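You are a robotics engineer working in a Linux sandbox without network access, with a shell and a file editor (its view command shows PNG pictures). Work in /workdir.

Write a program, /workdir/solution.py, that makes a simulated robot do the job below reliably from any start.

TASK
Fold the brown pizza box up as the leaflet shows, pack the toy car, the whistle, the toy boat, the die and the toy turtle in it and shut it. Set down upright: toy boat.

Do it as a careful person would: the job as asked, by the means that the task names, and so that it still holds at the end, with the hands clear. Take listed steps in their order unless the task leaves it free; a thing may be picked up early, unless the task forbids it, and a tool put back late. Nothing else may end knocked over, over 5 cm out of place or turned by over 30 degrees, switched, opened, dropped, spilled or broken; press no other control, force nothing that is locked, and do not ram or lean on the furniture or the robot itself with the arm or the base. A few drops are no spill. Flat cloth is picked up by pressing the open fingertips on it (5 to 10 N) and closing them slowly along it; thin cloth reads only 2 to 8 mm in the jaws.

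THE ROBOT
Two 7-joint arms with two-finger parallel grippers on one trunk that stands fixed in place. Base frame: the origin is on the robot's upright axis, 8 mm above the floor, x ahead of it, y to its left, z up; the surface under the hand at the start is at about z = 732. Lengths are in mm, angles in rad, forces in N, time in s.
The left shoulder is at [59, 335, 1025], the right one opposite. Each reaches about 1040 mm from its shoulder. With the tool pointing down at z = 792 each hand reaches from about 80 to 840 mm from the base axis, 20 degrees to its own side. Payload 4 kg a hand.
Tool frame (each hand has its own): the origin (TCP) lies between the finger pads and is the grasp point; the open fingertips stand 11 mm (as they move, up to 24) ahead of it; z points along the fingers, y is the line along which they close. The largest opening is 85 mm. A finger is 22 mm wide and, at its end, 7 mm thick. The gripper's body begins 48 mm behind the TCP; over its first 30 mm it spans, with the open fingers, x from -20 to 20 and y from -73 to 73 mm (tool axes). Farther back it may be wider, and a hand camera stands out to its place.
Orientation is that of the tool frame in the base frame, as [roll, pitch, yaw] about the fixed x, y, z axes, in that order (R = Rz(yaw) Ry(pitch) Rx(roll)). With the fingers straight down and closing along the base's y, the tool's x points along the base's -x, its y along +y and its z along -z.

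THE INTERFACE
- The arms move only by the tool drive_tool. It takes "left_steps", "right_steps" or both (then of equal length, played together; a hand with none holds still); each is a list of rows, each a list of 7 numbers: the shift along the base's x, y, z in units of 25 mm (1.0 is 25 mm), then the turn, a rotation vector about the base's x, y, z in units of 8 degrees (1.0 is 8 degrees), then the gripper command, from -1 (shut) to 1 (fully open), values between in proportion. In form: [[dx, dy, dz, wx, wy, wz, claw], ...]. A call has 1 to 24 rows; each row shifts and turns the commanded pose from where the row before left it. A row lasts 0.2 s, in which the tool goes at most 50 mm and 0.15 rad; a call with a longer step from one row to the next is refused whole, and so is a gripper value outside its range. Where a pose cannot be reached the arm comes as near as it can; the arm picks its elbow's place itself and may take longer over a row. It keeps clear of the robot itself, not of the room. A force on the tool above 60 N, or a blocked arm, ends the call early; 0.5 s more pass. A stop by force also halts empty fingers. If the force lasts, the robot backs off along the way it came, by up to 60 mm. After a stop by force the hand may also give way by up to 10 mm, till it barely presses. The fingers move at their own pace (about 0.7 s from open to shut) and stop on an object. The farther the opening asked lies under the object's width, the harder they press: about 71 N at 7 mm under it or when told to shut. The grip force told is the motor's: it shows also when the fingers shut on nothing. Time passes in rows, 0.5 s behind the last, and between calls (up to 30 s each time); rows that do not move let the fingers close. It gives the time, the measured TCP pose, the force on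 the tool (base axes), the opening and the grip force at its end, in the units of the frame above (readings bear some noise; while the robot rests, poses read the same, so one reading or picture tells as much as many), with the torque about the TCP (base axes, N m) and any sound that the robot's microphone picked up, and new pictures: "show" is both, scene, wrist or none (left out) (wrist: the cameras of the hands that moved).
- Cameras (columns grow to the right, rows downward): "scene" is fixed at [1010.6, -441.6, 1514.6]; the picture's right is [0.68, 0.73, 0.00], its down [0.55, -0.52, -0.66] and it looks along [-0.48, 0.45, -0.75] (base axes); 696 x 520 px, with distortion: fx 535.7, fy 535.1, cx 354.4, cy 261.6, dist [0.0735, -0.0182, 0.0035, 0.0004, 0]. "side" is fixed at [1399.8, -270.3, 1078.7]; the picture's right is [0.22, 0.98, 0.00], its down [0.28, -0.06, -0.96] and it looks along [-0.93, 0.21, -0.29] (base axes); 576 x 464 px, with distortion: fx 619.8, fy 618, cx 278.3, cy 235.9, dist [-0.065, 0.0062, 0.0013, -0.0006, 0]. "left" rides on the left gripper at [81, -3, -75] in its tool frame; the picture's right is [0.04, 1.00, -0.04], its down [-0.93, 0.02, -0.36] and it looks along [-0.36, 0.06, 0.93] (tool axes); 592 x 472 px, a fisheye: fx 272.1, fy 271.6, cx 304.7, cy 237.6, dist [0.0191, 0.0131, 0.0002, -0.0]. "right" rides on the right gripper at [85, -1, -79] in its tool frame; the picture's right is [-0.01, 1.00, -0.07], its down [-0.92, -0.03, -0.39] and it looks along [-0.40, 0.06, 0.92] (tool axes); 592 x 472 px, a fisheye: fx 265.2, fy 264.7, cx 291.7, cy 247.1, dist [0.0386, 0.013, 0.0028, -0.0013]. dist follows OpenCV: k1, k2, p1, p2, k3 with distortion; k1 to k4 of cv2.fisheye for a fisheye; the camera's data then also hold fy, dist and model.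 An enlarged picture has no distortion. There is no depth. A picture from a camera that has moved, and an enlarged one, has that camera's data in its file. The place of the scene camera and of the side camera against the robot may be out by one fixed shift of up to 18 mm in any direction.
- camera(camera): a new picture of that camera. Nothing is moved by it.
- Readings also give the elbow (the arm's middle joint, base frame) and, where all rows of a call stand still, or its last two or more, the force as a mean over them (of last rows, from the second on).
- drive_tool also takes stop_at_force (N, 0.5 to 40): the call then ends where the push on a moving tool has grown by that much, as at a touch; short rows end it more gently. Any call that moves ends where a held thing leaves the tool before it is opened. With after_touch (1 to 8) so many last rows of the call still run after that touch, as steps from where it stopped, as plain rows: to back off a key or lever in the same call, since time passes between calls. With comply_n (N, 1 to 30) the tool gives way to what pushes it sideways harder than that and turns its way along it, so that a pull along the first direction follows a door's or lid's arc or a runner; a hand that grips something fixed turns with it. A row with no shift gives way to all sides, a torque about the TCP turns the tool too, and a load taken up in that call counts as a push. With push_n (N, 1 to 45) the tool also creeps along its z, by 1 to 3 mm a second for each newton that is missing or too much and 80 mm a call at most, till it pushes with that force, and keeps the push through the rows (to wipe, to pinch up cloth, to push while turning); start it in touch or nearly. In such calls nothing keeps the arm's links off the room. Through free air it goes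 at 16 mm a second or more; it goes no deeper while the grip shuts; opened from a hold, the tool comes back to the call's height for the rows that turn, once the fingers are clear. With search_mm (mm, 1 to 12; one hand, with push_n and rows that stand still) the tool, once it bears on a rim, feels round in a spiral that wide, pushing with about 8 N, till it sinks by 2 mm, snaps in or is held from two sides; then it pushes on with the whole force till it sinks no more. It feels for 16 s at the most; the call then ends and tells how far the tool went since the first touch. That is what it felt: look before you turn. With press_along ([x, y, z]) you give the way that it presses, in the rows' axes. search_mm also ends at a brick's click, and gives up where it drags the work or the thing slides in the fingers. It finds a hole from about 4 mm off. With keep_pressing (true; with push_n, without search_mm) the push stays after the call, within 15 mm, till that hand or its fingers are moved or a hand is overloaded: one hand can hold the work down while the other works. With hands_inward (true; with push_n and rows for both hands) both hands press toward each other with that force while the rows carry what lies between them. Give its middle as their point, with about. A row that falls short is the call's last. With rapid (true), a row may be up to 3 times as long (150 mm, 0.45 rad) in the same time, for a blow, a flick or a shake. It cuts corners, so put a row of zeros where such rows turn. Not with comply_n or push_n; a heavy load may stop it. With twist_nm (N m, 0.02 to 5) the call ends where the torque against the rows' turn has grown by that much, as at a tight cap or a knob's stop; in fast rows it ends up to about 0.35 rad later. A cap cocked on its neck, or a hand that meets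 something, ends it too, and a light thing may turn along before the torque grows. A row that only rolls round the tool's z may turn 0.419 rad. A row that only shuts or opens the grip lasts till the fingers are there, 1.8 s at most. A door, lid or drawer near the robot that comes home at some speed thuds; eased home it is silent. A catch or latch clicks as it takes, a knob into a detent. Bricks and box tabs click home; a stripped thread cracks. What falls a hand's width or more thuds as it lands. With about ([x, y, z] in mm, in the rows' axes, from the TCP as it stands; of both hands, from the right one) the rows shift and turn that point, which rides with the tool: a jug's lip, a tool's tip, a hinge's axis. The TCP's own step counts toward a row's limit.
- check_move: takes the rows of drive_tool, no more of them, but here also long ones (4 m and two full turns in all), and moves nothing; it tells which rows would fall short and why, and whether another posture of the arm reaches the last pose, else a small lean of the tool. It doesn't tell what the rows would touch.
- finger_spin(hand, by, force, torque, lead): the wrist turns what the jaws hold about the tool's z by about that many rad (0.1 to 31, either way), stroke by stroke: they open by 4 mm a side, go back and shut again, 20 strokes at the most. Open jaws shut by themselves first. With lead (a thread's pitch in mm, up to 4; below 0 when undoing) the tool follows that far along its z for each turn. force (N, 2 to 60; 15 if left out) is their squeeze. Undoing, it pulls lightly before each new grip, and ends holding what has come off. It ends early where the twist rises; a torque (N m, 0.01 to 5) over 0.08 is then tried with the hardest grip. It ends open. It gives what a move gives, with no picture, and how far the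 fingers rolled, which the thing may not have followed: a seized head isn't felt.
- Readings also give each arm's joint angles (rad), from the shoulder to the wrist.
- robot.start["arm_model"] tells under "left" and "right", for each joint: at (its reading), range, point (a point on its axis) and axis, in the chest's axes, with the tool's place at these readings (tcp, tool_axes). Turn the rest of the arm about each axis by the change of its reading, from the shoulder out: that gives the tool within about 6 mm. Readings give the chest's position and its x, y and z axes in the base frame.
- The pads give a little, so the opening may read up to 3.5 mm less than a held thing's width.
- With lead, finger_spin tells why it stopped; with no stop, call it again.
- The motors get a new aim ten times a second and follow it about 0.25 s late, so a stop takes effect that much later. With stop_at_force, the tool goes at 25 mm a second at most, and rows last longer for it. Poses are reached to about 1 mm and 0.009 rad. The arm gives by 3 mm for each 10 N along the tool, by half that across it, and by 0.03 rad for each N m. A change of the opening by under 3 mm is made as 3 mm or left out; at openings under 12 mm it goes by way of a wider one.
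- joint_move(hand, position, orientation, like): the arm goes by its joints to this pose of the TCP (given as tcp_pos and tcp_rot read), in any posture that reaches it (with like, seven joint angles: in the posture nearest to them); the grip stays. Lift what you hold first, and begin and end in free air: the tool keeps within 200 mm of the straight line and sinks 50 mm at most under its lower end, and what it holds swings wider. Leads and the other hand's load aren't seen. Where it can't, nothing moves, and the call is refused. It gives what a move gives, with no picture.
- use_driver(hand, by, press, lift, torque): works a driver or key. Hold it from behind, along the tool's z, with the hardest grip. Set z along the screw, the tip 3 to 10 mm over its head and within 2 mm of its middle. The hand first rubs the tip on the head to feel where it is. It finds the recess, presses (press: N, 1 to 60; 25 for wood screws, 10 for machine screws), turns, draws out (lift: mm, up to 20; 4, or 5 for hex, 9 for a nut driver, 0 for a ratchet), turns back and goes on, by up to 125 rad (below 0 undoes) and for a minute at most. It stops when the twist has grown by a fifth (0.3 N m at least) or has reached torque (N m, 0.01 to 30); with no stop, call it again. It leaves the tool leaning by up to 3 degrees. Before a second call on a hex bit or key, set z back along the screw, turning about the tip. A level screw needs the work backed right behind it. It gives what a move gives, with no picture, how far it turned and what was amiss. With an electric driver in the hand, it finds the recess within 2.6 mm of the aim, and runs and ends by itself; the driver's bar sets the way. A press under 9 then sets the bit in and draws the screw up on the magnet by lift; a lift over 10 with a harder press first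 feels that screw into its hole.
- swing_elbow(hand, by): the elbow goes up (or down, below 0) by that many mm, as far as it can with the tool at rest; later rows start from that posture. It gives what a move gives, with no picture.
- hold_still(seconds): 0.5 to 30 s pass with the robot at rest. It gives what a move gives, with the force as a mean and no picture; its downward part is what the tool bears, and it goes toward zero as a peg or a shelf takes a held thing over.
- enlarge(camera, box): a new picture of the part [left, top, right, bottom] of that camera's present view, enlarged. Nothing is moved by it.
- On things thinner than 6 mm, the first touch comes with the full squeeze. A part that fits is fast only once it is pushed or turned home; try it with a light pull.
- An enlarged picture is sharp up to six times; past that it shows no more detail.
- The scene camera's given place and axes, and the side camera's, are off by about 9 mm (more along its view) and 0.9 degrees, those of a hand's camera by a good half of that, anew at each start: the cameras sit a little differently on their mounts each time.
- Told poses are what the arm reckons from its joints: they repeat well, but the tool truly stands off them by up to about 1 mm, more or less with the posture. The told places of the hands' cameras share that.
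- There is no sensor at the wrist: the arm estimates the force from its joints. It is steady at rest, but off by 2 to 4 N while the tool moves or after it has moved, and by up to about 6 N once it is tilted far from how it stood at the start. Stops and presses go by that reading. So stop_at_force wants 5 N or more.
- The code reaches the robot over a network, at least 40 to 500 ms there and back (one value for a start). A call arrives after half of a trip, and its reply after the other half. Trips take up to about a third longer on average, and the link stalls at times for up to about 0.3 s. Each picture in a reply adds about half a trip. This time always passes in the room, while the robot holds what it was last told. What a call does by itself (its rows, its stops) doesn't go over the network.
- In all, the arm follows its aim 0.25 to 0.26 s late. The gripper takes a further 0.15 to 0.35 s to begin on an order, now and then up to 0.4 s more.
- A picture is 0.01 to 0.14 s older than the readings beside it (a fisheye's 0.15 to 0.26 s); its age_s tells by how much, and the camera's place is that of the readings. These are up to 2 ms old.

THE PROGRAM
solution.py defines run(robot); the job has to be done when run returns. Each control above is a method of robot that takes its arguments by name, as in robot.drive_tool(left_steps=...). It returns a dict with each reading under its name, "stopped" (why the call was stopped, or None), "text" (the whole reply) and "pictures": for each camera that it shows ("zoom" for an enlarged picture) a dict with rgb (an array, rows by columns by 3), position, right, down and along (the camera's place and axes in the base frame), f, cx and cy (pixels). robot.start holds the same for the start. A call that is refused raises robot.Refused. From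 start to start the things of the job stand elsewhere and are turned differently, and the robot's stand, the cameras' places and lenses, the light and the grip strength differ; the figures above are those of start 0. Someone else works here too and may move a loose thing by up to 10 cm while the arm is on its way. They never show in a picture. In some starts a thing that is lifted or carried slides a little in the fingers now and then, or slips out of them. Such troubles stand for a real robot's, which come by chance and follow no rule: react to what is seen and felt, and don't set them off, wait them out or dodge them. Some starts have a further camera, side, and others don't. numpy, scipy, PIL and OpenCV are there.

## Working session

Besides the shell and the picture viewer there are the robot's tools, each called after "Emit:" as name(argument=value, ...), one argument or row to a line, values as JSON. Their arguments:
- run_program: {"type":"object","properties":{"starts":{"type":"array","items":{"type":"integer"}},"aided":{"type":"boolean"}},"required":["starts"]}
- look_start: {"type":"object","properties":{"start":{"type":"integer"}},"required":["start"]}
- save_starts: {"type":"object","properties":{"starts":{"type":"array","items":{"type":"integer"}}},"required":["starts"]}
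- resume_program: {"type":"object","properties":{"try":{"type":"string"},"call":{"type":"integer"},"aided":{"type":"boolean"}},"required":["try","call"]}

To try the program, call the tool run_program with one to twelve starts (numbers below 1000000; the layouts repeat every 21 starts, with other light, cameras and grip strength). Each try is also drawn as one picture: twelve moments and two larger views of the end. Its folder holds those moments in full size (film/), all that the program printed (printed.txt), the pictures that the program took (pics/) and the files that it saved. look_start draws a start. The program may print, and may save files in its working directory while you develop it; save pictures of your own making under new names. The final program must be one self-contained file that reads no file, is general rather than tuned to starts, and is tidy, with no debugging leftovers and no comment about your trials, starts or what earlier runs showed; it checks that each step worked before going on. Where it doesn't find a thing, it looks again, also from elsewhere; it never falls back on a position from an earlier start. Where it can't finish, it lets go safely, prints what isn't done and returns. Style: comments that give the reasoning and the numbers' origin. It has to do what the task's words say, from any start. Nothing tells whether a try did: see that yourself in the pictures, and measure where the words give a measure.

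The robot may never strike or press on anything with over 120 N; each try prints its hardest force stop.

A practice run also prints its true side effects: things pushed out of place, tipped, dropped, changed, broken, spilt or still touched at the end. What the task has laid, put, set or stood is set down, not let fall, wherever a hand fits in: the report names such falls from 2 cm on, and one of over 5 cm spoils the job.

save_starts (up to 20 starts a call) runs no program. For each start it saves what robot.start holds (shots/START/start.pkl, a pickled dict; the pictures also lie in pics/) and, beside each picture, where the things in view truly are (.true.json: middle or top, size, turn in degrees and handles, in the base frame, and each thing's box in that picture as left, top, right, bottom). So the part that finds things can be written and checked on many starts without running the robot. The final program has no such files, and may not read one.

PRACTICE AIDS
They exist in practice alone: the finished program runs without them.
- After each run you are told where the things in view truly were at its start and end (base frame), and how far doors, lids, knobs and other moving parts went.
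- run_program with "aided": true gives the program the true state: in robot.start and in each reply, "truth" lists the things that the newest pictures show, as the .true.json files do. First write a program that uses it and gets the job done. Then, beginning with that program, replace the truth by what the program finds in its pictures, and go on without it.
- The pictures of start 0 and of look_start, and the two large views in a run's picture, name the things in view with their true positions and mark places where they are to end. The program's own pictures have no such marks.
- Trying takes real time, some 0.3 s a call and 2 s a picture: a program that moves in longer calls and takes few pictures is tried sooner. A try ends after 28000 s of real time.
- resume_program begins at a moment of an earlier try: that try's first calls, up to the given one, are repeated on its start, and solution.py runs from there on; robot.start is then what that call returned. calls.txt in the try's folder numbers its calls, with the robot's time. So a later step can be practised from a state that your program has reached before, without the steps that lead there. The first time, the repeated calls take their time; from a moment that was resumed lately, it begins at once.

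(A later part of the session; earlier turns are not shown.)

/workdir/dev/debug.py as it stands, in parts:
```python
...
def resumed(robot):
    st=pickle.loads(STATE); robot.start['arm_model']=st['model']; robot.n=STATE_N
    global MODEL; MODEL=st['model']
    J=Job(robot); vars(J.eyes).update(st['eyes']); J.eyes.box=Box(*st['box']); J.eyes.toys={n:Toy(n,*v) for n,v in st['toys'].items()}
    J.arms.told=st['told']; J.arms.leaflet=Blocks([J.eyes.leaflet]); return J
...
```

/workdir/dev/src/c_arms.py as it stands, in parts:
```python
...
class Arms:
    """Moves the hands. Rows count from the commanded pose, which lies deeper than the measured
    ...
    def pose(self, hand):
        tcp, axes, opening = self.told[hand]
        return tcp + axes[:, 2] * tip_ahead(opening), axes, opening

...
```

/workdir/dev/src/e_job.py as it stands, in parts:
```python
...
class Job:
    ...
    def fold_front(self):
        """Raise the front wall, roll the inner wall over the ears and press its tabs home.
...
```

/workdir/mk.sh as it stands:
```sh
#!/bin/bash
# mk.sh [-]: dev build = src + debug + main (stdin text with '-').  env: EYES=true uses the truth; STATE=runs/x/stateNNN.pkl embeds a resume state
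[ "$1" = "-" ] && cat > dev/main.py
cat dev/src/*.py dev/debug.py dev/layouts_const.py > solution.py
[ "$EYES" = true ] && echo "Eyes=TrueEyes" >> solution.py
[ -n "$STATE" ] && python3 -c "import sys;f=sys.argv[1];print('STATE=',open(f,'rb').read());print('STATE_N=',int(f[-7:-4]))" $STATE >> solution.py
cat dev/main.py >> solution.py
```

```bash
cd /workdir && export OMP_NUM_THREADS=1 && EYES=true ./mk.sh && python3 dev/fake.py | cut -c1-250; for i in $(seq 0 20); do echo $i $(grep -h "plan room\|plan grasp" /tmp/fake$i/log.txt | sed 's/score.*//; s/ *plan//; s/grasp//'); done
```

```text
0 607s 322 calls cpu 4 ok | 
1 605s 319 calls cpu 4 ok | 
2 621s 325 calls cpu 5 ok | 
3 604s 318 calls cpu 3 ok | 
4 598s 319 calls cpu 4 ok | pack_toy<pack right 8
5 609s 324 calls cpu 4 ok | 
6 613s 323 calls cpu 4 ok | 
7 614s 326 calls cpu 3 ok | 
8 618s 330 calls cpu 4 ok | pack_toy<pack right 8
9 600s 319 calls cpu 4 ok | 
10 539s 294 calls cpu 4 Failed('the right hand has no clear way') pack:1129 > pack_toy:1116 | pack_toy<pack right 5; FAILED pack_toy<pack right the
    why 0 work fing=11@6 /12 travel  /32 arm j6=4@32 elb=19@37 /44
    why 1 work  /12 travel  /32 arm j6=3@31 elb=19@38 /44
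11 616s 331 calls cpu 4 ok | 
12 644s 337 calls cpu 5 ok | 
13 622s 326 calls cpu 4 ok | 
14 636s 329 calls cpu 5 ok | 
15 602s 320 calls cpu 4 ok | 
16 601s 321 calls cpu 3 ok | 
17 492s 262 calls cpu 3 Failed('the right hand has no clear way') pack:1129 > pack_toy:1109 | FAILED pack_toy<pack right the
18 621s 321 calls cpu 4 ok | 
19 615s 329 calls cpu 4 ok | 
20 612s 328 calls cpu 4 ok | 
0 room [0 0 0] car right 0.0 stle right 0.0 boat right 36.0 die right 57.0 rtle right 10.0
1 room [0 0 0] car left 0.0 stle right 0.0 boat right 0.0 die right 0.0 rtle left 44.0
2 room [0 0 0] car right 0.0 stle right 0.0 boat left 0.0 die right 0.0 rtle left 10.0
3 room [0 0 0] car right 0.0 stle left 0.0 boat right 44.0 die right 0.0 rtle left 10.0
4 room [0 0 0] car right 0.0 stle right 0.0 boat right 0.0 die left 10.0 rtle left 10.0
5 room [0 0 0] car right 0.0 stle right 0.0 boat right 0.0 die right 20.0 rtle right 10.0
6 room [0 0 0] car left 0.0 stle left 36.0 boat right 0.0 die right 0.0 rtle left 41.0
7 room [-25 0 0] car right 0.0 stle right 10.0 boat right 0.0 die right 0.0 rtle left 28.0
8 room [ 0 -12 8] car right 0.0 stle right 28.0 boat left 10.0 die right 10.0 rtle right 21.0
9 room [0 0 0] car right 0.0 stle right 10.0 boat left 0.0 die right 36.0 rtle right 49.0
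10 room [-25 0 0] car right 0.0 stle right 21.0 boat right 21.0 die right 10.0 rtle right 114.0
11 room [0 0 0] car right 31.0 stle right 0.0 boat right 20.0 die right 20.0 rtle right 0.0
12 room [-25 0 -8] car right 20.0 stle right 88.0 boat right 0.0 die left 44.0 rtle right 0.0
13 room [0 0 0] car right 10.0 stle left 21.0 boat left 76.0 die left 0.0 rtle right 86.0
14 room [ 0 0 32] car right 0.0 stle left 65.0 boat left 0.0 die left 0.0 rtle right 0.0
15 room [0 0 0] car left 20.0 stle left 0.0 boat right 0.0 die right 10.0 rtle left 57.0
16 room [0 0 0] car right 0.0 stle right 20.0 boat left 10.0 die left 0.0 rtle left 0.0
17 room [0 0 0] car left 57.0 stle right 0.0 boat right 20.0 die right inf
18 room [0 0 0] car left 20.0 stle right 0.0 boat right 10.0 die left 0.0 rtle right 0.0
19 room [0 0 8] car right 20.0 stle right 0.0 boat right 44.0 die right 10.0 rtle right 0.0
20 room [-50 -12 0] car right 10.0 stle right 20.0 boat right 0.0 die left 0.0 rtle left 56.0
```

Emit:
run_program(
  starts=[0,14,12],
  aided=true,
)

```text
start 0: the program ran to its end; ended at 697 s after 323 calls; force stops 0; side effects: none; picture: runs/034_start0/film.png
truly, at the start (base frame, mm): brown pizza box middle [591.0, -122.0, 734.0], turned -78.0 degrees; toy car middle [408.0, 23.0, 744.0], turned -171.0 degrees; brown pizza box inside top [593.0, -121.0, 735.0], turned -78.0 degrees; whistle middle [519.0, 70.0, 741.0], turned 77.0 degrees; toy boat middle [868.0, 29.0, 747.0], turned -173.0 degrees; die middle [858.0, 90.0, 744.0], turned -82.0 degrees; toy turtle middle [662.0, 74.0, 742.0], turned 25.0 degrees; brown pizza box front wall middle [491.0, -142.0, 734.0], turned to -0.0 degrees (shut 90.0, open 0.0); brown pizza box wall top middle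 [468.0, -147.0, 734.0], turned to 0.0 degrees (shut 90.0, open 0.0); brown pizza box right front ear middle [510.0, -242.0, 734.0], turned to -0.0 degrees (shut 90.0, open 0.0); brown pizza box inner wall middle [445.0, -152.0, 734.0], turned to 0.0 degrees (shut 90.0, open 0.0); brown pizza box right side middle [612.0, -222.0, 734.0], turned to 0.0 degrees (shut 90.0, open 0.0); box leaflet middle [669.0, 223.0, 865.0], turned -2.0 degrees; brown pizza box left front ear middle [469.0, -43.0, 734.0], turned to -0.0 degrees (shut 90.0, open 0.0); brown pizza box left side middle [571.0, -22.0, 734.0], turned to 0.0 degrees (shut 90.0, open 0.0); brown pizza box back wall middle [692.0, -101.0, 734.0], turned to -0.0 degrees (shut 90.0, open 0.0)
truly, at the end (base frame, mm): brown pizza box middle [581.0, -134.0, 734.0], turned 91.0 degrees; toy car middle [608.0, -85.0, 747.0], turned -180.0 degrees; brown pizza box inside top [580.0, -134.0, 735.0], turned 91.0 degrees; whistle middle [536.0, -94.0, 744.0], turned -1.0 degrees; toy boat middle [536.0, -167.0, 750.0], turned 1.0 degrees; die middle [574.0, -135.0, 747.0], turned 179.0 degrees; toy turtle middle [613.0, -173.0, 745.0], turned 1.0 degrees; brown pizza box left back ear middle [503.0, -193.0, 754.0], turned to 89.3 degrees (shut 90.0, open 0.0); box leaflet middle [669.0, 223.0, 865.0], turned -2.0 degrees; brown pizza box left lid wing middle [577.0, -211.0, 758.0], turned to 90.6 degrees (shut 90.0, open 0.0); brown pizza box left side middle [582.0, -215.0, 754.0], turned to 89.9 degrees (shut 90.0, open 0.0); brown pizza box back wall middle [499.0, -135.0, 754.0], turned to 87.0 degrees (shut 90.0, open 0.0); folded orange t-shirt middle [537.0, 466.0, 763.0], turned 89.0 degrees; brown pizza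 box lid middle [574.0, -134.0, 774.0], turned to 93.9 degrees (shut 90.0, open 0.0); brown pizza box left front ear middle [660.0, -189.0, 754.0], turned to 89.5 degrees (shut 90.0, open 0.0); folded orange t-shirt middle [527.0, 462.0, 742.0], turned 87.0 degrees
truly, parts that move: brown pizza box front wall turns from 90 (shut) to 0 (open) degrees: -0 at the start, -0 to 90.7 on the way, 89.3 at the end; brown pizza box wall top turns from 90 (shut) to 0 (open) degrees: 0 at the start, 0 to 90.4 on the way, 81.9 at the end; brown pizza box right front ear turns from 90 (shut) to 0 (open) degrees: -0 at the start, -23.1 to 150.3 on the way, 89.5 at the end; brown pizza box inner wall turns from 90 (shut) to 0 (open) degrees: 0 at the start, 0 to 109.4 on the way, 97 at the end; brown pizza box right side turns from 90 (shut) to 0 (open) degrees: 0 at the start, 0 to 144.2 on the way, 89.1 at the end; brown pizza box left front ear turns from 90 (shut) to 0 (open) degrees: -0 at the start, -12.3 to 147.7 on the way, 89.5 at the end; brown pizza box left side turns from 90 (shut) to 0 (open) degrees: 0 at the start, 0 to 140.2 on the way, 89.9 at the end; brown pizza box back wall turns from 90 (shut) to 0 (open) degrees: -0 at the start, -0.2 to 90.6 on the way, 87 at the end

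start 14: the program ran to its end; ended at 727 s after 325 calls; force stops 0; side effects: none; picture: runs/034_start14/film.png
truly, at the start (base frame, mm): brown pizza box middle [635.0, -112.0, 732.0], turned -135.0 degrees; toy car middle [436.0, 84.0, 741.0], turned -156.0 degrees; brown pizza box inside top [637.0, -113.0, 733.0], turned -135.0 degrees; whistle middle [434.0, -15.0, 740.0], turned 35.0 degrees; toy boat middle [642.0, 99.0, 745.0], turned -47.0 degrees; die middle [712.0, 69.0, 742.0], turned 39.0 degrees; toy turtle middle [547.0, 86.0, 741.0], turned -79.0 degrees; brown pizza box right side middle [563.0, -184.0, 732.0], turned to 0.0 degrees (shut 90.0, open 0.0); brown pizza box right back ear middle [635.0, -256.0, 732.0], turned to 0.0 degrees (shut 90.0, open 0.0); brown pizza box right front ear middle [490.0, -110.0, 732.0], turned to -0.0 degrees (shut 90.0, open 0.0); box leaflet middle [685.0, 232.0, 863.0], turned -6.0 degrees; brown pizza box back wall middle [707.0, -184.0, 732.0], turned to -0.0 degrees (shut 90.0, open 0.0); brown pizza box front wall middle [563.0, -39.0, 732.0], turned to -0.0 degrees (shut 90.0, open 0.0); brown pizza box right lid wing middle [712.0, -320.0, 732.0], turned to 0.0 degrees (shut 90.0, open 0.0); brown pizza box wall top middle [546.0, -22.0, 732.0], turned to -0.0 degrees (shut 90.0, open 0.0); brown pizza box inner wall middle [530.0, -5.0, 732.0], turned to 0.0 degrees (shut 90.0, open 0.0)
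truly, at the end (base frame, mm): brown pizza box middle [583.0, -140.0, 732.0], turned 90.0 degrees; toy car middle [613.0, -102.0, 744.0], turned 180.0 degrees; brown pizza box inside top [582.0, -140.0, 733.0], turned 90.0 degrees; whistle middle [540.0, -100.0, 743.0], turned -2.0 degrees; toy boat middle [539.0, -181.0, 748.0], turned -180.0 degrees; die middle [577.0, -140.0, 745.0], turned 0.0 degrees; toy turtle middle [615.0, -179.0, 744.0], turned 0.0 degrees; brown pizza box left back ear middle [505.0, -199.0, 752.0], turned to 89.3 degrees (shut 90.0, open 0.0); brown pizza box left lid wing middle [579.0, -218.0, 756.0], turned to 87.3 degrees (shut 90.0, open 0.0); brown pizza box left side middle [583.0, -222.0, 752.0], turned to 89.5 degrees (shut 90.0, open 0.0); box leaflet middle [685.0, 232.0, 863.0], turned -6.0 degrees; brown pizza box back wall middle [501.0, -141.0, 752.0], turned to 87.0 degrees (shut 90.0, open 0.0); brown pizza box lid middle [576.0, -140.0, 772.0], turned to 93.7 degrees (shut 90.0, open 0.0); brown pizza box left front ear middle [662.0, -196.0, 752.0], turned to 89.5 degrees (shut 90.0, open 0.0); folded orange t-shirt middle [553.0, 480.0, 761.0], turned 86.0 degrees; folded orange t-shirt middle [542.0, 477.0, 740.0], turned 83.0 degrees
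truly, parts that move: brown pizza box right side turns from 90 (shut) to 0 (open) degrees: 0 at the start, 0 to 139.7 on the way, 88.6 at the end; brown pizza box right back ear turns from 90 (shut) to 0 (open) degrees: 0 at the start, -11.4 to 155.7 on the way, 89.5 at the end; brown pizza box right front ear turns from 90 (shut) to 0 (open) degrees: -0 at the start, -11.4 to 150.9 on the way, 89.5 at the end; brown pizza box back wall turns from 90 (shut) to 0 (open) degrees: -0 at the start, -1.4 to 90.5 on the way, 87 at the end; brown pizza box front wall turns from 90 (shut) to 0 (open) degrees: -0 at the start, -0 to 90.6 on the way, 89.4 at the end; brown pizza box right lid wing turns from 90 (shut) to 0 (open) degrees: 0 at the start, 0 to 164.6 on the way, 97.2 at the end; brown pizza box wall top turns from 90 (shut) to 0 (open) degrees: -0 at the start, -0 to 82.2 on the way, 79.8 at the end; brown pizza box inner wall turns from 90 (shut) to 0 (open) degrees: 0 at the start, 0 to 109.6 on the way, 99.1 at the end

start 12: the program ran to its end; ended at 271 s after 134 calls; force stops 0; side effects: toy box front is still touched; toy box right side is still touched; toy box inner is still touched; picture: runs/034_start12/film.png
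truly, at the start (base frame, mm): brown pizza box middle [614.0, -146.0, 744.0], turned 131.0 degrees; toy car middle [422.0, -25.0, 753.0], turned 60.0 degrees; brown pizza box inside top [612.0, -147.0, 745.0], turned 131.0 degrees; whistle middle [870.0, -20.0, 752.0], turned -91.0 degrees; toy boat middle [608.0, 47.0, 757.0], turned 179.0 degrees; die middle [930.0, 40.0, 754.0], turned -3.0 degrees; toy turtle middle [473.0, 30.0, 753.0], turned 27.0 degrees; brown pizza box left lid wing middle [522.0, -348.0, 744.0], turned to 0.0 degrees (shut 90.0, open 0.0); brown pizza box left back ear middle [604.0, -290.0, 744.0], turned to 0.0 degrees (shut 90.0, open 0.0); brown pizza box lid middle [463.0, -277.0, 744.0], turned to -0.0 degrees (shut 90.0, open 0.0); brown pizza box back wall middle [536.0, -213.0, 744.0], turned to -0.0 degrees (shut 90.0, open 0.0); brown pizza box left side middle [681.0, -224.0, 744.0], turned to 0.0 degrees (shut 90.0, open 0.0); brown pizza box lid flap middle [393.0, -337.0, 744.0], turned to 0.0 degrees (shut 90.0, open 0.0); brown pizza box right lid wing middle [400.0, -209.0, 744.0], turned to 0.0 degrees (shut 90.0, open 0.0); brown pizza box right back ear middle [470.0, -136.0, 744.0], turned to 0.0 degrees (shut 90.0, open 0.0); box leaflet middle [668.0, 208.0, 875.0], turned 2.0 degrees
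truly, at the end (base frame, mm): brown pizza box middle [589.0, -150.0, 744.0], turned 122.0 degrees; toy car middle [422.0, -25.0, 753.0], turned 60.0 degrees; brown pizza box inside top [588.0, -151.0, 745.0], turned 122.0 degrees; whistle middle [870.0, -20.0, 752.0], turned -91.0 degrees; toy boat middle [608.0, 47.0, 757.0], turned 179.0 degrees; die middle [930.0, 40.0, 754.0], turned -3.0 degrees; toy turtle middle [473.0, 30.0, 753.0], turned 27.0 degrees; brown pizza box left front ear middle [690.0, -158.0, 769.0], turned to 84.9 degrees (shut 90.0, open 0.0); brown pizza box right side middle [546.0, -81.0, 764.0], turned to 89.8 degrees (shut 90.0, open 0.0); brown pizza box wall top middle [668.0, -101.0, 786.0], turned to 42.7 degrees (shut 90.0, open 0.0); brown pizza box inner wall middle [650.0, -112.0, 791.0], turned to 58.4 degrees (shut 90.0, open 0.0); brown pizza box right back ear middle [493.0, -142.0, 764.0], turned to 91.2 degrees (shut 90.0, open 0.0); brown pizza box front wall middle [664.0, -103.0, 763.0], turned to 72.6 degrees (shut 90.0, open 0.0); brown pizza box left side middle [635.0, -222.0, 764.0], turned to 78.6 degrees (shut 90.0, open 0.0); brown pizza box right front ear middle [627.0, -61.0, 764.0], turned to 88.4 degrees (shut 90.0, open 0.0); brown pizza box back wall middle [503.0, -204.0, 744.0], turned to -0.4 degrees (shut 90.0, open 0.0)
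truly, parts that move: brown pizza box left lid wing turns from 90 (shut) to 0 (open) degrees: 0 at the start, 0 to 0 on the way, -0 at the end; brown pizza box left back ear turns from 90 (shut) to 0 (open) degrees: 0 at the start, -22.2 to 156.1 on the way, 88.8 at the end; brown pizza box lid turns from 90 (shut) to 0 (open) degrees: -0 at the start, -0 to -0 on the way, -0 at the end; brown pizza box back wall turns from 90 (shut) to 0 (open) degrees: -0 at the start, -0.5 to 1.6 on the way, -0.4 at the end; brown pizza box left side turns from 90 (shut) to 0 (open) degrees: 0 at the start, 0 to 143.9 on the way, 78.6 at the end; brown pizza box lid flap turns from 90 (shut) to 0 (open) degrees: 0 at the start, 0 to 0 on the way, 0 at the end; brown pizza box right lid wing turns from 90 (shut) to 0 (open) degrees: 0 at the start, 0 to 0 on the way, 0 at the end; brown pizza box right back ear turns from 90 (shut) to 0 (open) degrees: 0 at the start, -22.9 to 159.5 on the way, 91.2 at the end
```

```bash
cd /workdir && for s in 0 14 12; do echo == $s; grep -E "LOOK|table|!|plan room|STUCK" runs/034_start$s/log.txt | cut -c1-200; done; grep -n "fold_ear\|square\|fold_front\|hold_side" runs/034_start12/log.txt | tail -32 | cut -c1-230
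```

```text
== 0
   ! stopped in row 7 (right hand): the force on the tool changed by as much as was asked; the commanded pose now lies on the row's line, as far along as the tool got
table 732.2 true 732.0
LOOK 25 45s box[593, -123, 734] -78 t0 
LOOK 37 77s box[594, -122, 734] -79 t0 s+=86 fe+=-10 be+=-10
   plan room [0 0 0] score 20 cpu 0
LOOK 49 91s box[593, -121, 734] -79 t0 s+=86 fe+=-10 be+=-10
LOOK 61 124s box[596, -125, 734] -79 t0 s+=86 fe+=-10 be+=-9 s-=83 fe-=-1 be-=-1
LOOK 79 158s box[593, -122, 734] -78 t0 s+=86 fe+=-10 be+=-9 s-=79 fe-=82
LOOK 99 200s box[594, -124, 734] -79 t0 s+=86 fe+=83 be+=90 s-=79 fe-=81 be-=88
LOOK 109 215s box[593, -125, 734] -79 t0 s+=86 fe+=83 be+=90 s-=90 fe-=81 be-=88
   ! heard: click, click
LOOK 131 261s box[592, -125, 734] -79 t0 fr=89 ri=83 in=96 s+=89 fe+=90 s-=90 fe-=90 be-=87
LOOK 152 327s box[580, -135, 735] 90 t1 fr=90 ri=83 in=97 fl=70 s+=89 fe+=90 w+=2 s-=90 fe-=90
LOOK 165 356s box[580, -135, 734] 90 t0 fr=90 ri=83 in=97 fl=70 s+=89 fe+=90 w+=58 s-=90 fe-=90
LOOK 175 386s box[580, -135, 735] 90 t1 fr=90 ri=83 in=97 fl=70 s+=89 fe+=90 w+=94 s-=90 fe-=90
LOOK 196 435s box[579, -134, 734] 90 t0 fr=90 ri=83 in=98 fl=70 s+=89 fe+=90 be+=90 fe-=90 w-=58
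LOOK 206 465s box[579, -134, 734] 90 t0 fr=90 ri=83 in=98 fl=70 s+=89 fe+=90 be+=90 fe-=90 w-=91
LOOK 212 472s box[579, -134, 734] 90 t0 fr=89 ri=83 in=96 fl=70 s+=89 fe+=90 fe-=90 w-=91
LOOK 297 627s box[577, -134, 734] 90 t0 fr=90 ri=82 in=98 ba=39 s+=89 fe+=90 be+=90 s-=90 fe-=90
LOOK 323 695s box[581, -134, 734] 91 t0 ba=87 li=94 s-=90 fe-=90 be-=89 w-=91
== 14
   ! stopped in row 7 (right hand): the force on the tool changed by as much as was asked; the commanded pose now lies on the row's line, as far along as the tool got
table 730.1 true 730.0
LOOK 25 48s box[636, -112, 732] -135 t0 
LOOK 37 81s box[643, -108, 732] -136 t0 s+=83 be+=-1
   plan room [-25 -24  32] score 20 cpu 0
LOOK 56 112s box[616, -131, 732] -104 t0 s+=83 be+=-1
LOOK 68 144s box[616, -131, 732] -104 t0 s+=83 s-=84 fe-=-1 be-=-1
LOOK 86 180s box[617, -131, 732] -104 t0 s+=83 s-=78 fe-=85
LOOK 106 220s box[617, -132, 732] -104 t0 s+=83 fe+=83 be+=89 s-=78 fe-=85 be-=90
LOOK 116 235s box[617, -132, 732] -104 t0 s+=83 fe+=83 be+=89 s-=90 fe-=85 be-=90
   ! heard: click, click
LOOK 138 282s box[615, -131, 732] -104 t0 fr=89 ri=82 in=97 s+=89 fe+=90 s-=90 fe-=90 be-=90
LOOK 160 354s box[579, -139, 732] 90 t0 fr=90 ri=82 in=99 fl=70 fe+=90 w+=2 s-=90 fe-=90
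LOOK 173 385s box[579, -141, 735] 90 t2 fr=90 ri=81 in=99 fl=70 s+=89 fe+=90 w+=59 s-=90 fe-=90
LOOK 183 415s box[579, -141, 735] 90 t1 fr=90 ri=81 in=99 fl=70 s+=89 fe+=90 w+=97 s-=90 fe-=90
LOOK 204 465s box[578, -141, 734] 90 t1 fr=90 ri=81 in=100 li=-1 fl=70 s+=89 fe+=90 fe-=90 w-=57
LOOK 214 496s box[578, -141, 735] 90 t1 fr=90 ri=81 in=100 fl=70 s+=89 fe+=90 be+=89 fe-=90 w-=84
LOOK 220 502s box[578, -141, 732] 90 t0 fr=89 ri=80 in=98 fl=70 s+=89 fe+=90 fe-=90 w-=84
LOOK 301 659s box[578, -141, 732] 90 t0 fr=90 ri=80 in=100 ba=40 s+=89 fe+=90 be+=89 s-=90 fe-=90
LOOK 325 725s box[583, -140, 732] 90 t0 ba=87 li=94 s-=90 fe-=90 be-=89 w-=87
== 12
   ! stopped in row 7 (right hand): the force on the tool changed by as much as was asked; the commanded pose now lies on the row's line, as far along as the tool got
table 741.5 true 742.0
LOOK 29 56s box[614, -146, 744] 131 t0 
LOOK 41 88s box[614, -147, 744] 131 t0 s-=85 fe-=-9 be-=-9
   plan room [-25   0  -8] score 20 cpu 0
LOOK 60 116s box[589, -147, 744] 123 t0 s-=85 fe-=-9 be-=-9
LOOK 72 146s box[590, -147, 744] 123 t0 s+=86 fe+=-9 be+=-9 s-=85 fe-=-9 be-=-9
LOOK 90 179s box[590, -147, 744] 123 t0 s+=79 fe+=85 s-=85 fe-=-9 be-=-9
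LOOK 110 217s box[591, -148, 744] 123 t0 s+=79 fe+=85 be+=91 s-=86 fe-=84 be-=89
LOOK 121 238s box[591, -148, 744] 123 t0 s+=90 fe+=85 be+=91 s-=86 fe-=84 be-=89
STUCK the right hand did not get hold of both layers of the front wall run:1339 > run:1204 > fold_front:860 > pinch:581
86:  [94] press_base<fold_ears l [46.7 -1.4 69.8] err [ 1.7 -1.4 -0.2] F [-0.2 -0.2 -0.9] oF [-1.  1. -0.] g 0.0 box[591, -147, 744] 123 t0 s+=79 fe+=85 be+=91 s-=85 be-=-9
87:   plan press_base<fold_ears left score 20 rank 1 rows 3 swing 0 cpu 0.0
88:  [95] press_base<fold_ears l [45.8 -0.7 11.3] err [ 0.8 -0.7 -0.7] F [ 0.  -1.1 -0.9] oF [-1.  1. -0.] g 0.0 box[591, -147, 744] 123 t0 s+=79 fe+=85 be+=91 s-=85 be-=-9
89:  [96] press_base<fold_ears l [46.  -0.4  7.8] err [-0.  -2.1  9.8] F [ 5.6  0.5 14.5] oF [-1.  1. -0.] g 0.0 box[591, -147, 744] 123 t0 s+=79 fe+=85 be+=91 s-=85 be-=-9
90:  [97] fold_ear<fold_ears r [-121.3  101.4   66. ] err [ 0.3 -0.4  0.4] F [ 0.6 -0.6 -0.1] oF [ 5.  1. 14.] g 0.0 box[591, -147, 744] 123 t0 s+=79 fe+=85 be+=91 s-=85 be-=-9
91:   plan fold_ear<fold_ears right score 20 rank 1 rows 3 swing 0 cpu 0.0
92:  [98] fold_ear<fold_ears r [-56.3  49.1  20. ] err [ 0.7 -0.3  0.9] F [1.3 1.2 1.2] oF [ 5.  1. 14.] g 0.0 box[591, -147, 744] 123 t0 s+=79 fe+=85 be+=91 s-=80 fe-=-9 be-=156
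93:  [100] fold_ear<fold_ears r [-69.4 109.9  73.5] err [ 0.4 -0.2  0.7] F [ 1.  -0.1 -0.4] oF [ 5.  1. 14.] g 0.0 box[591, -148, 744] 123 t0 s+=79 fe+=85 be+=91 s-=80 be-=89
94:  [101] fold_ear<fold_ears r [-120.8 -102.4   65.2] err [ 0.7 -0.6 -0.3] F [-1.4 -0.9 -2.3] oF [ 5.  1. 14.] g 0.0 box[591, -148, 744] 123 t0 s+=79 fe+=85 be+=91 s-=80 fe-=-9 be-=89
95:   plan fold_ear<fold_ears right score 17 rank 2 rows 6 swing 0 cpu 0.1
96:  [102] fold_ear<fold_ears r [-51.6 -53.4  20.4] err [ 0.2 -0.2  0.6] F [ 1.3 -1.5 -0.4] oF [ 4.  1. 14.] g 0.0 box[591, -148, 744] 123 t0 s+=79 fe+=85 be+=91 s-=80 fe-=152
97:  [104] fold_ear<fold_ears r [ -69.4 -109.8   73.3] err [0.5 0.4 0.5] F [-0.2  1.  -0.9] oF [ 4.  1. 13.] g 0.0 box[591, -148, 744] 123 t0 s+=79 fe+=85 be+=91 s-=78 fe-=84
98:  [105] square_side<fold_ears r [-114.8  -50.3   71. ] err [ 0.2 -0.3  1. ] F [-1.5 -0.5  0. ] oF [ 4.  1. 14.] g 0.0 box[591, -148, 744] 123 t0 s+=79 fe+=85 be+=91 s-=78 fe-=84 be-=89
99:   plan square_side<fold_ears right score 20 rank 1 rows 3 swing 0 cpu 0.0
100:  [106] square_side<fold_ears r [-114.4  -50.2   70.6] err [ 0.6 -0.2  0.6] F [-2.7  1.9 -1.2] oF [ 4.  1. 14.] g 0.0 box[591, -148, 744] 123 t0 s+=79 fe+=85 be+=91 s-=86 fe-=84 be-=89
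102:  [111] let_go<hold_side l [47.5 -0.1 11.2] err [ 1.1 -0.4 -0.8] F [ 1.3 -0.2 -0.6] oF [-3.  2. -1.] g 0.0 box[591, -148, 744] 123 t0 s+=79 fe+=85 be+=91 s-=86 fe-=84 be-=89
106:  [115] hold_side<fold_front l [84.1 29.  69.8] err [ 0.6 -1.  -0.2] F [ 0.3 -0.3 -1.3] oF [-0.  1.  2.] g 36.4 box[591, -148, 744] 123 t0 s+=79 fe+=85 be+=91 s-=86 fe-=84 be-=89
107:   plan hold_side<fold_front left score 18 rank 1 rows 36 swing 0 cpu 0.1
108:  [116] hold_side<fold_front l [81.7 29.1 13.7] err [ 0.2 -0.9 -0.3] F [-0.3 -0.8 -0.8] oF [-0.  1.  2.] g 36.4 box[591, -148, 744] 123 t0 s+=79 fe+=85 be+=91 s-=86 fe-=84 be-=89
109:  [117] pinch<hold_side l [81.6 28.9 13.6] err [ 0.1 -1.1 -0.4] F [-0.2 -0.6  0.8] oF [-0.  1.  2.] g 2.7 box[591, -148, 744] 123 t0 s+=90 fe+=85 be+=91 s-=86 fe-=84 be-=89
111:  [123] fold_front r [-114.9 -168.6   69.7] err [ 0.1  0.6 -0.3] F [-1.1 -1.2 -0.4] oF [-0. -0.  1.] g 0.0 box[591, -148, 744] 123 t0 s+=90 fe+=85 be+=91 fe-=84 be-=89
112:   plan fold_front right score 20 rank 0 rows 9 swing 1 cpu 0.1
113:  [124] fold_front r [-104.6 -169.6   11.8] err [ 0.4 -0.5 -0.2] F [-0.3 -1.1 -1.2] oF [ 0. -0.  1.] g 0.0 box[591, -148, 744] 123 t0 s+=90 fe+=85 be+=91 fe-=84 be-=89
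114:  [125] fold_front l [81.6 33.3 49.6] err [ 0.1 -1.  -0.5] F [0.2 0.6 0. ] oF [-2.  0. -1.] g 2.7 box[589, -148, 772] 124 t11 ba=2 s+=82 fe+=85 be+=91 fe-=84 be-=89
115:  [126] fold_front r [ -68.2 -169.6   12.5] err [-2.2 -0.5  0.5] F [-4.2 -2.8  0.5] oF [4. 1. 0.] g 0.0 box[588, -146, 772] 125 t11 ba=2 s+=82 fe+=85 be+=91 fe-=85 be-=89
116:  [127] fold_front l [82.  28.8 15.3] err [ 0.5 -1.2  1.3] F [3.2 1.3 3.8] oF [-4. -3. -3.] g 3.2 box[592, -146, 749] 124 t3 fr=17 ri=5 in=3 ba=1 s+=92 fe+=85 be+=91 fe-=84 be-=89
117:  [128] fold_front r [-43.7 -94.6  74.1] err [ 0.3 -0.6  0.6] F [-1.2 -1.1  0.9] oF [1. 2. 1.] g 0.0 box[590, -149, 744] 123 t0 fr=86 ri=5 in=4 s+=90 fe+=89 be+=91 s-=76 fe-=88
118:  [130] fold_front r [-43.5 -71.4  43.3] err [ 0.5 -0.5  4.2] F [-1.   1.2  5.1] oF [ 0.  4. -0.] g 46.4 box[589, -150, 744] 122 t0 fr=77 ri=36 in=57 s+=90 fe+=89 be+=91 s-=78 fe-=86
119:  [131] fold_front r [-44.6 -81.5  25.2] err [-0.6 -4.5 17.2] F [ 0.9  1.  20.9] oF [-1.  2.  0.] g 33.2 box[589, -150, 744] 122 t0 fr=74 ri=41 in=58 s+=90 fe+=88 be+=91 s-=78 fe-=85
120:  [132] fold_front r [-44.7 -82.2  25.4] err [-0.7 -4.2 17.4] F [ 0.6  0.4 20.7] oF [-1.  2.  0.] g 33.2 box[589, -150, 744] 122 t0 fr=73 ri=42 in=58 s+=90 fe+=88 be+=91 s-=78 fe-=85
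121:  [133] pinch<fold_front r [-44.7 -82.6  25.3] err [-0.7 -4.6 17.3] F [ 1.1  0.  20.5] oF [-1.  2.  0.] g 33.2 box[589, -150, 744] 122 t0 fr=73 ri=42 in=58 s+=90 fe+=88 be+=91 s-=78 fe-=85
122:STUCK the right hand did not get hold of both layers of the front wall run:1339 > run:1204 > fold_front:860 > pinch:581
```

```bash
cd /workdir && ls runs/034_start12/pics | tail -5; for s in 0 14; do grep "fold_front" runs/034_start$s/log.txt | tail -16 | cut -c1-230; done;  grep "fold_front" runs/033_start2/log.txt | tail -16 | cut -c1-230; cp $(ls runs/034_start12/pics/*zoom.png | tail -1) v/m1.png
```

```text
149_right.png
150_zoom.json
150_zoom.png
165_zoom.json
165_zoom.png
   plan fold_front right score 20 rank 1 rows 6 swing 0 cpu 0.1
  [111] fold_front r [ 105.5 -155.3   12.4] err [ 0.5 -0.3  0.4] F [0.7 0.9 2.9] oF [0. 0. 1.] g 0.0 box[592, -125, 734] -79 t0 fe+=83 be+=90 s-=90 fe-=81 be-=88
  [112] fold_front l [-82.4  34.4  50.1] err [-0.1 -1.  -0.1] F [ 1.5  0.6 -0.9] oF [0. 1. 3.] g 2.9 box[594, -124, 766] -80 t9 ba=2 fe+=83 be+=90 s-=85 fe-=81 be-=87
  [113] fold_front r [  65.7 -156.    11.9] err [-0.3 -1.  -0.1] F [1.7 2.3 1.4] oF [-0.  1. -1.] g 0.0 box[594, -124, 766] -80 t9 ba=2 fe+=83 be+=90 s-=84 fe-=81 be-=87
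  [114] fold_front l [-81.9  30.6  15.9] err [ 0.4 -0.6  1.9] F [-0.8  0.1  2. ] oF [ 1.  1. -2.] g 3.2 box[591, -125, 739] -80 t2 fr=15 ri=8 in=5 fe+=83 be+=90 s-=91 fe-=82 be-=87
  [115] fold_front r [ 44.7 -95.3  73.3] err [ 0.7 -1.3 -0.2] F [ 1.8 -1.5 -0.3] oF [ 1.  3. -2.] g 0.0 box[593, -125, 734] -79 t0 fr=86 ri=5 in=4 s+=84 fe+=89 s-=90 fe-=89 be-=87
  [117] fold_front r [ 43.9 -71.6  39.8] err [-0.1 -0.7  0.7] F [-0.3 -0.   2.7] oF [1. 1. 0.] g 43.9 box[592, -125, 734] -79 t0 fr=88 ri=90 in=8 s+=89 fe+=89 s-=90 fe-=89 be-=87
  [118] fold_front r [ 44.8 -77.2   9.7] err [ 0.8 -0.2  1.7] F [ 1.1 -1.3  5.8] oF [ 2.  0. -1.] g 12.1 box[593, -125, 734] -79 t0 fr=90 ri=71 in=105 s+=88 fe+=90 s-=90 fe-=90 be-=87
  [119] fold_front r [ 45.4 -78.4   9.7] err [ 1.4 -0.4  1.7] F [ 0.5 -0.9  6.2] oF [ 1.  0. -1.] g 9.2 box[593, -125, 734] -79 t0 fr=90 ri=71 in=109 s+=88 fe+=90 s-=90 fe-=90 be-=87
  [120] pinch<fold_front r [ 45.4 -78.4   9.7] err [ 1.4 -0.4  1.7] F [ 0.5 -0.9  6.1] oF [ 2. -0. -1.] g 9.2 box[593, -125, 734] -79 t0 fr=90 ri=71 in=109 s+=88 fe+=90 s-=90 fe-=90 be-=87
  [121] draw_back<fold_front r [ 44.3 -78.8   7.9] err [ 0.3 -0.8 -0.1] F [ 1.  -0.2  0. ] oF [ 2. -1.  0.] g 30.1 box[592, -125, 734] -79 t0 fr=90 ri=76 in=103 s+=88 fe+=90 s-=90 fe-=90 be-=87
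  [122] draw_back<fold_front r [ 52.8 -79.   78. ] err [ 0.3 -1.   0.5] F [ 0.3 -0.1  0.3] oF [ 2. -1.  0.] g 30.1 box[592, -125, 734] -79 t0 fr=90 ri=76 in=102 s+=88 fe+=90 s-=90 fe-=90 be-=87
  [123] fold_front r [ 44.3 -79.3  52.2] err [ 0.3 -1.3  0.2] F [ 0.6 -1.7  0. ] oF [ 1. -0. -0.] g 0.0 box[592, -125, 734] -79 t0 fr=90 ri=77 in=102 s+=88 fe+=90 s-=90 fe-=90 be-=87
  [124] fold_front r [ 44.1 -77.   45.1] err [ 0.1  1.  10.1] F [-0.5 -4.8 19.3] oF [ 1.  0. -1.] g 0.0 box[592, -125, 734] -79 t0 fr=91 ri=83 in=96 s+=89 fe+=91 s-=90 fe-=90 be-=87
  [125] fold_front r [ 45.1 -78.5  95.4] err [ 1.1 -0.5  0.4] F [ 0.3 -0.5  0.8] oF [ 0. -1. -2.] g 0.0 box[592, -125, 734] -79 t0 fr=89 ri=83 in=96 s+=89 fe+=90 s-=90 fe-=90 be-=87
  [125] let_go<fold_front l [-82.   30.6  14.3] err [ 0.3 -0.6  0.3] F [ 0.5 -0.7 -1.6] oF [ 0. -0.  1.] g 2.9 box[592, -125, 734] -79 t0 fr=89 ri=83 in=96 s+=89 fe+=90 s-=90 fe-=90 be-=87
   plan fold_front right score 12 rank 3 rows 6 swing 0 cpu 0.5
  [118] fold_front r [ 104.8 -155.5   12.7] err [-0.2 -0.5  0.7] F [-0.3  0.3  0. ] oF [ 3. -1. -0.] g 0.0 box[616, -131, 732] -104 t0 fe+=83 be+=89 s-=90 fe-=85 be-=90
  [119] fold_front l [-81.7  34.4  49.5] err [-0.2  0.1 -0.7] F [ 0.9 -1.6 -0.2] oF [-0.  0. -0.] g 2.6 box[618, -131, 763] -105 t10 ba=2 fe+=83 be+=89 s-=84 fe-=85 be-=90
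  [120] fold_front r [  65.4 -156.1   12.3] err [-0.6 -1.1  0.3] F [ 0.8 -0.4  0.5] oF [ 1. -1. -0.] g 0.0 box[618, -131, 763] -105 t10 ba=2 fe+=83 be+=89 s-=84 fe-=85 be-=90
  [121] fold_front l [-81.9  29.5  14.9] err [-0.4 -0.5  0.9] F [-0.5 -0.4  3.3] oF [ 2. -1. -2.] g 2.6 box[615, -131, 737] -104 t3 fr=16 ri=6 in=4 ba=1 fe+=83 be+=89 s-=92 fe-=86 be-=90
  [122] fold_front r [ 44.7 -94.6  72.9] err [ 0.7 -0.6 -0.6] F [-0.2 -0.4 -0.3] oF [ 1. -1. -0.] g 0.0 box[616, -132, 732] -104 t0 fr=87 ri=5 in=4 s+=82 fe+=89 s-=90 fe-=89 be-=90
  [124] fold_front r [ 44.2 -71.2  39.3] err [ 0.2 -0.2  0.2] F [-0.9  0.4  3.1] oF [1. 0. 0.] g 44.6 box[617, -132, 732] -104 t0 fr=91 ri=76 in=24 s+=87 fe+=97 s-=90 fe-=90 be-=90
  [125] fold_front r [ 44.  -77.2   8.6] err [ 0.  -0.2  0.6] F [1.9 0.2 2.9] oF [-1. -1. -1.] g 13.5 box[617, -131, 732] -104 t0 fr=89 ri=72 in=102 s+=88 fe+=90 s-=90 fe-=90 be-=90
  [126] fold_front r [ 44.  -79.    8.1] err [ 0.  -1.   0.1] F [ 2.  -1.   1.4] oF [-2. -0. -0.] g 9.2 box[617, -131, 732] -104 t0 fr=90 ri=71 in=110 s+=88 fe+=90 s-=90 fe-=90 be-=90
  [127] pinch<fold_front r [ 43.8 -78.9   8.1] err [-0.2 -0.9  0.1] F [ 2.4 -2.   2.3] oF [-0.  2. -1.] g 9.2 box[617, -131, 732] -104 t0 fr=90 ri=71 in=110 s+=88 fe+=90 s-=90 fe-=90 be-=90
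  [128] draw_back<fold_front r [ 42.1 -78.6   7.9] err [-1.9 -0.6 -0.1] F [ 0.8  1.2 -0.2] oF [-1. -0.  2.] g 29.7 box[615, -131, 732] -104 t0 fr=90 ri=74 in=105 s+=88 fe+=90 s-=90 fe-=90 be-=90
  [129] draw_back<fold_front r [ 51.3 -78.3  78.7] err [-1.2 -0.3  1.3] F [-0.   0.9  1. ] oF [-1. -0.  2.] g 29.7 box[616, -131, 732] -104 t0 fr=90 ri=74 in=104 s+=88 fe+=90 s-=90 fe-=90 be-=90
  [130] fold_front r [ 43.7 -78.5  52.2] err [-0.3 -0.5  0.2] F [-0.2  0.8  0.4] oF [-1. -1.  2.] g 0.0 box[616, -131, 732] -104 t0 fr=90 ri=75 in=104 s+=88 fe+=90 s-=90 fe-=90 be-=90
  [131] fold_front r [ 42.8 -76.3  44.9] err [-1.2  1.7  9.9] F [ 2.2 -2.3 17.1] oF [-2. -1. -0.] g 0.0 box[616, -131, 732] -104 t0 fr=91 ri=82 in=97 s+=89 fe+=91 s-=90 fe-=90 be-=90
  [132] fold_front r [ 42.5 -78.6  95.5] err [-1.5 -0.6  0.5] F [-0.1 -0.2 -0.3] oF [ 1. -0.  1.] g 0.0 box[616, -131, 732] -104 t0 fr=89 ri=82 in=97 s+=89 fe+=90 s-=90 fe-=90 be-=90
  [132] let_go<fold_front l [-81.5  29.7  14.1] err [ 0.  -0.3  0.1] F [ 0.9 -0.5  1.4] oF [-0. -0. -0.] g 2.6 box[616, -131, 732] -104 t0 fr=89 ri=82 in=97 s+=89 fe+=90 s-=90 fe-=90 be-=90
   plan fold_front right score 17 rank 2 rows 7 swing 0 cpu 0.2
  [116] fold_front r [-105.3 -160.8   12.3] err [-0.3 -0.6  0.3] F [ 1.2 -0.5  3.2] oF [-0. -0.  1.] g 0.0 box[553, -70, 739] 99 t0 s+=90 fe+=80 be+=89 fe-=82 be-=89
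  [117] fold_front l [81.4 32.1 49.4] err [ 1.2 -0.2 -0.7] F [-0.6 -0.7  0. ] oF [ 1. -0.  3.] g 2.6 box[551, -70, 770] 100 t10 ba=2 s+=84 fe+=80 be+=89 fe-=82 be-=89
  [118] fold_front r [ -67.1 -160.6   11.7] err [-1.1 -0.4 -0.3] F [ 1.3 -1.2  3.5] oF [-0. -1.  0.] g 0.0 box[552, -70, 770] 100 t10 ba=2 s+=84 fe+=80 be+=89 fe-=82 be-=89
  [119] fold_front l [81.  26.6 14.9] err [ 0.8 -1.6  0.9] F [0.8 0.1 5.5] oF [-1. -2.  0.] g 3.3 box[555, -70, 744] 100 t2 fr=15 ri=7 in=4 s+=90 fe+=81 be+=89 fe-=82 be-=89
  [120] fold_front r [-44.7 -94.3  73.3] err [-0.7 -0.3 -0.2] F [-1.2 -1.2  0.1] oF [-1. -0.  2.] g 0.0 box[553, -71, 741] 99 t1 fr=87 ri=5 in=4 s+=91 fe+=89 be+=89 s-=84 fe-=89
  [122] fold_front r [-43.8 -70.6  40. ] err [0.2 0.3 0.9] F [ 0.6 -1.2  4.6] oF [-1. -0.  1.] g 44.6 box[554, -71, 739] 99 t0 fr=91 ri=87 in=8 s+=90 fe+=90 be+=89 s-=89 fe-=91
  [123] fold_front r [-44.9 -78.    9.6] err [-0.9 -1.   1.6] F [-0.8 -1.4  3.9] oF [-2. -0.  0.] g 10.9 box[553, -70, 739] 99 t0 fr=90 ri=71 in=108 s+=90 fe+=90 be+=89 s-=88 fe-=90
  [124] fold_front r [-45.  -78.6   9.6] err [-1.  -0.6  1.6] F [-0.5 -1.1  4.1] oF [-1. -0. -0.] g 9.2 box[553, -70, 739] 99 t0 fr=90 ri=72 in=109 s+=90 fe+=90 be+=89 s-=88 fe-=90
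  [125] pinch<fold_front r [-45.  -78.6   9.6] err [-1.  -0.6  1.6] F [-0.5 -1.1  4.2] oF [-1. -0.  0.] g 9.2 box[553, -70, 739] 99 t0 fr=90 ri=72 in=109 s+=90 fe+=90 be+=89 s-=88 fe-=90
  [126] draw_back<fold_front r [-44.3 -78.    7.6] err [-0.3 -0.  -0.4] F [-0.3 -1.6  0.4] oF [-0. -2.  0.] g 30.0 box[554, -70, 739] 99 t0 fr=90 ri=76 in=102 s+=90 fe+=90 be+=89 s-=88 fe-=90
  [127] draw_back<fold_front r [-53.3 -77.9  77.9] err [-0.7  0.1  0.4] F [-0.7 -1.   1.2] oF [-0. -2.  0.] g 30.0 box[554, -70, 739] 99 t0 fr=90 ri=77 in=102 s+=90 fe+=90 be+=89 s-=88 fe-=90
  [128] fold_front r [-44.3 -77.7  51.9] err [-0.3  0.3 -0.1] F [-1.  -0.4  0.8] oF [-1. -2.  1.] g 0.0 box[554, -70, 739] 99 t0 fr=89 ri=77 in=101 s+=90 fe+=90 be+=89 s-=88 fe-=90
  [129] fold_front r [-44.  -79.4  45.4] err [-0.  -1.4 10.4] F [-1.1  5.4 15.9] oF [-1. -4.  0.] g 0.0 box[555, -70, 739] 99 t0 fr=89 ri=81 in=98 s+=90 fe+=90 be+=89 s-=88 fe-=90
  [130] fold_front r [-44.6 -77.4  95.3] err [-0.6  0.6  0.3] F [-1.3 -0.7  0.7] oF [-1. -2.  1.] g 0.0 box[553, -71, 739] 99 t0 fr=89 ri=81 in=98 s+=90 fe+=90 be+=89 s-=88 fe-=90
  [130] let_go<fold_front l [80.9 28.  13.5] err [ 0.7 -0.2 -0.5] F [-0.6 -1.8  1.2] oF [-1. -1.  1.] g 2.6 box[553, -71, 739] 99 t0 fr=89 ri=81 in=98 s+=90 fe+=90 be+=89 s-=88 fe-=90
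```

View /workdir/v/m1.png

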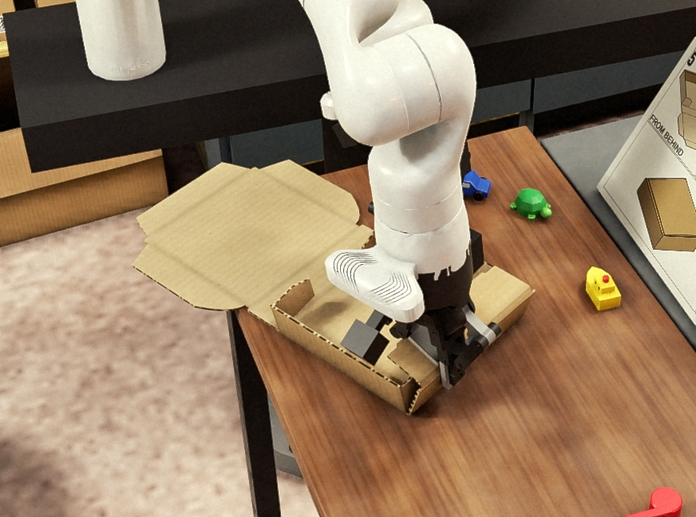

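```bash
cd /workdir && cat >> dev/debug.py <<'E'
def stepwise():
    _f=Arms.follow
    def follow(s,hand,way,step=40,**how):
        for p in way: r=_f(s,hand,[p],step,**how)
        return r
    Arms.follow=follow
E
EYES=true STATE=runs/034_start12/state121.pkl ./mk.sh - <<'E'
def main(robot):
    J=resumed(robot); stepwise()
    def hold_side(hand,y,then): J.holds[hand]='side',[]; return then(J.arms.pose(hand))
    J.hold_side=hold_side
    J.fold_front()
E
```

```text
(no output)
```

Emit:
resume_program(
  try="034_start12",
  call=121,
  aided=true,
)

```text
start 12: the program crashed; ended at 333 s after 71 calls; force stops 0; side effects: toy box right side is still touched; picture: runs/035_start12/film.png
truly, at the start (base frame, mm): brown pizza box middle [614.0, -146.0, 744.0], turned 131.0 degrees; toy car middle [422.0, -25.0, 753.0], turned 60.0 degrees; brown pizza box inside top [612.0, -147.0, 745.0], turned 131.0 degrees; whistle middle [870.0, -20.0, 752.0], turned -91.0 degrees; toy boat middle [608.0, 47.0, 757.0], turned 179.0 degrees; die middle [930.0, 40.0, 754.0], turned -3.0 degrees; toy turtle middle [473.0, 30.0, 753.0], turned 27.0 degrees; brown pizza box left lid wing middle [522.0, -348.0, 744.0], turned to 0.0 degrees (shut 90.0, open 0.0); brown pizza box left back ear middle [604.0, -290.0, 744.0], turned to 0.0 degrees (shut 90.0, open 0.0); brown pizza box lid middle [463.0, -277.0, 744.0], turned to -0.0 degrees (shut 90.0, open 0.0); brown pizza box back wall middle [536.0, -213.0, 744.0], turned to -0.0 degrees (shut 90.0, open 0.0); brown pizza box left side middle [681.0, -224.0, 744.0], turned to 0.0 degrees (shut 90.0, open 0.0); brown pizza box lid flap middle [393.0, -337.0, 744.0], turned to 0.0 degrees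 (shut 90.0, open 0.0); brown pizza box right lid wing middle [400.0, -209.0, 744.0], turned to 0.0 degrees (shut 90.0, open 0.0); brown pizza box right back ear middle [470.0, -136.0, 744.0], turned to 0.0 degrees (shut 90.0, open 0.0); box leaflet middle [668.0, 208.0, 875.0], turned 2.0 degrees
truly, at the end (base frame, mm): brown pizza box middle [591.0, -149.0, 744.0], turned 123.0 degrees; toy car middle [422.0, -25.0, 753.0], turned 60.0 degrees; brown pizza box inside top [589.0, -150.0, 745.0], turned 123.0 degrees; whistle middle [870.0, -20.0, 752.0], turned -91.0 degrees; toy boat middle [608.0, 47.0, 757.0], turned 179.0 degrees; die middle [930.0, 40.0, 754.0], turned -3.0 degrees; toy turtle middle [473.0, 30.0, 753.0], turned 27.0 degrees; brown pizza box right side middle [547.0, -80.0, 764.0], turned to 89.7 degrees (shut 90.0, open 0.0); brown pizza box right back ear middle [494.0, -142.0, 764.0], turned to 91.2 degrees (shut 90.0, open 0.0); brown pizza box inner wall middle [667.0, -100.0, 791.0], turned to 71.7 degrees (shut 90.0, open 0.0); brown pizza box left front ear middle [690.0, -154.0, 766.0], turned to 83.6 degrees (shut 90.0, open 0.0); brown pizza box wall top middle [682.0, -91.0, 779.0], turned to 30.0 degrees (shut 90.0, open 0.0); brown pizza box front wall middle [670.0, -98.0, 760.0], turned to 50.7 degrees (shut 90.0, open 0.0); brown pizza box back wall middle [504.0, -204.0, 744.0], turned to -0.0 degrees (shut 90.0, open 0.0); brown pizza box right front ear middle [628.0, -59.0, 764.0], turned to 86.6 degrees (shut 90.0, open 0.0); brown pizza box left side middle [635.0, -219.0, 764.0], turned to 85.6 degrees (shut 90.0, open 0.0)
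truly, parts that move: brown pizza box left lid wing turns from 90 (shut) to 0 (open) degrees: 0 at the start, 0 to 0 on the way, -0 at the end; brown pizza box left back ear turns from 90 (shut) to 0 (open) degrees: 0 at the start, -22.2 to 156.1 on the way, 88.8 at the end; brown pizza box lid turns from 90 (shut) to 0 (open) degrees: -0 at the start, -0 to -0 on the way, -0 at the end; brown pizza box back wall turns from 90 (shut) to 0 (open) degrees: -0 at the start, -0.8 to 1.7 on the way, -0 at the end; brown pizza box left side turns from 90 (shut) to 0 (open) degrees: 0 at the start, 0 to 143.9 on the way, 85.6 at the end; brown pizza box lid flap turns from 90 (shut) to 0 (open) degrees: 0 at the start, 0 to 0 on the way, 0 at the end; brown pizza box right lid wing turns from 90 (shut) to 0 (open) degrees: 0 at the start, 0 to 0 on the way, 0 at the end; brown pizza box right back ear turns from 90 (shut) to 0 (open) degrees: 0 at the start, -22.9 to 159.5 on the way, 91.2 at the end
Traceback (most recent call last):
  File "solution.py", line 1339, in run
    try: main(robot)
         ~~~~^^^^^^^
  File "solution.py", line 1357, in main
    J.fold_front()
    ~~~~~~~~~~~~^^
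  File "solution.py", line 866, in fold_front
    self.let_go('left')
    ~~~~~~~~~~~^^^^^^^^
  File "solution.py", line 575, in let_go
    self.arms.follow(hand, way_back, step=12)
    ~~~~~~~~~~~~~~~~^^^^^^^^^^^^^^^^^^^^^^^^^
  File "solution.py", line 1347, in follow
    return r
           ^
UnboundLocalError: cannot access local variable 'r' where it is not associated with a value
```

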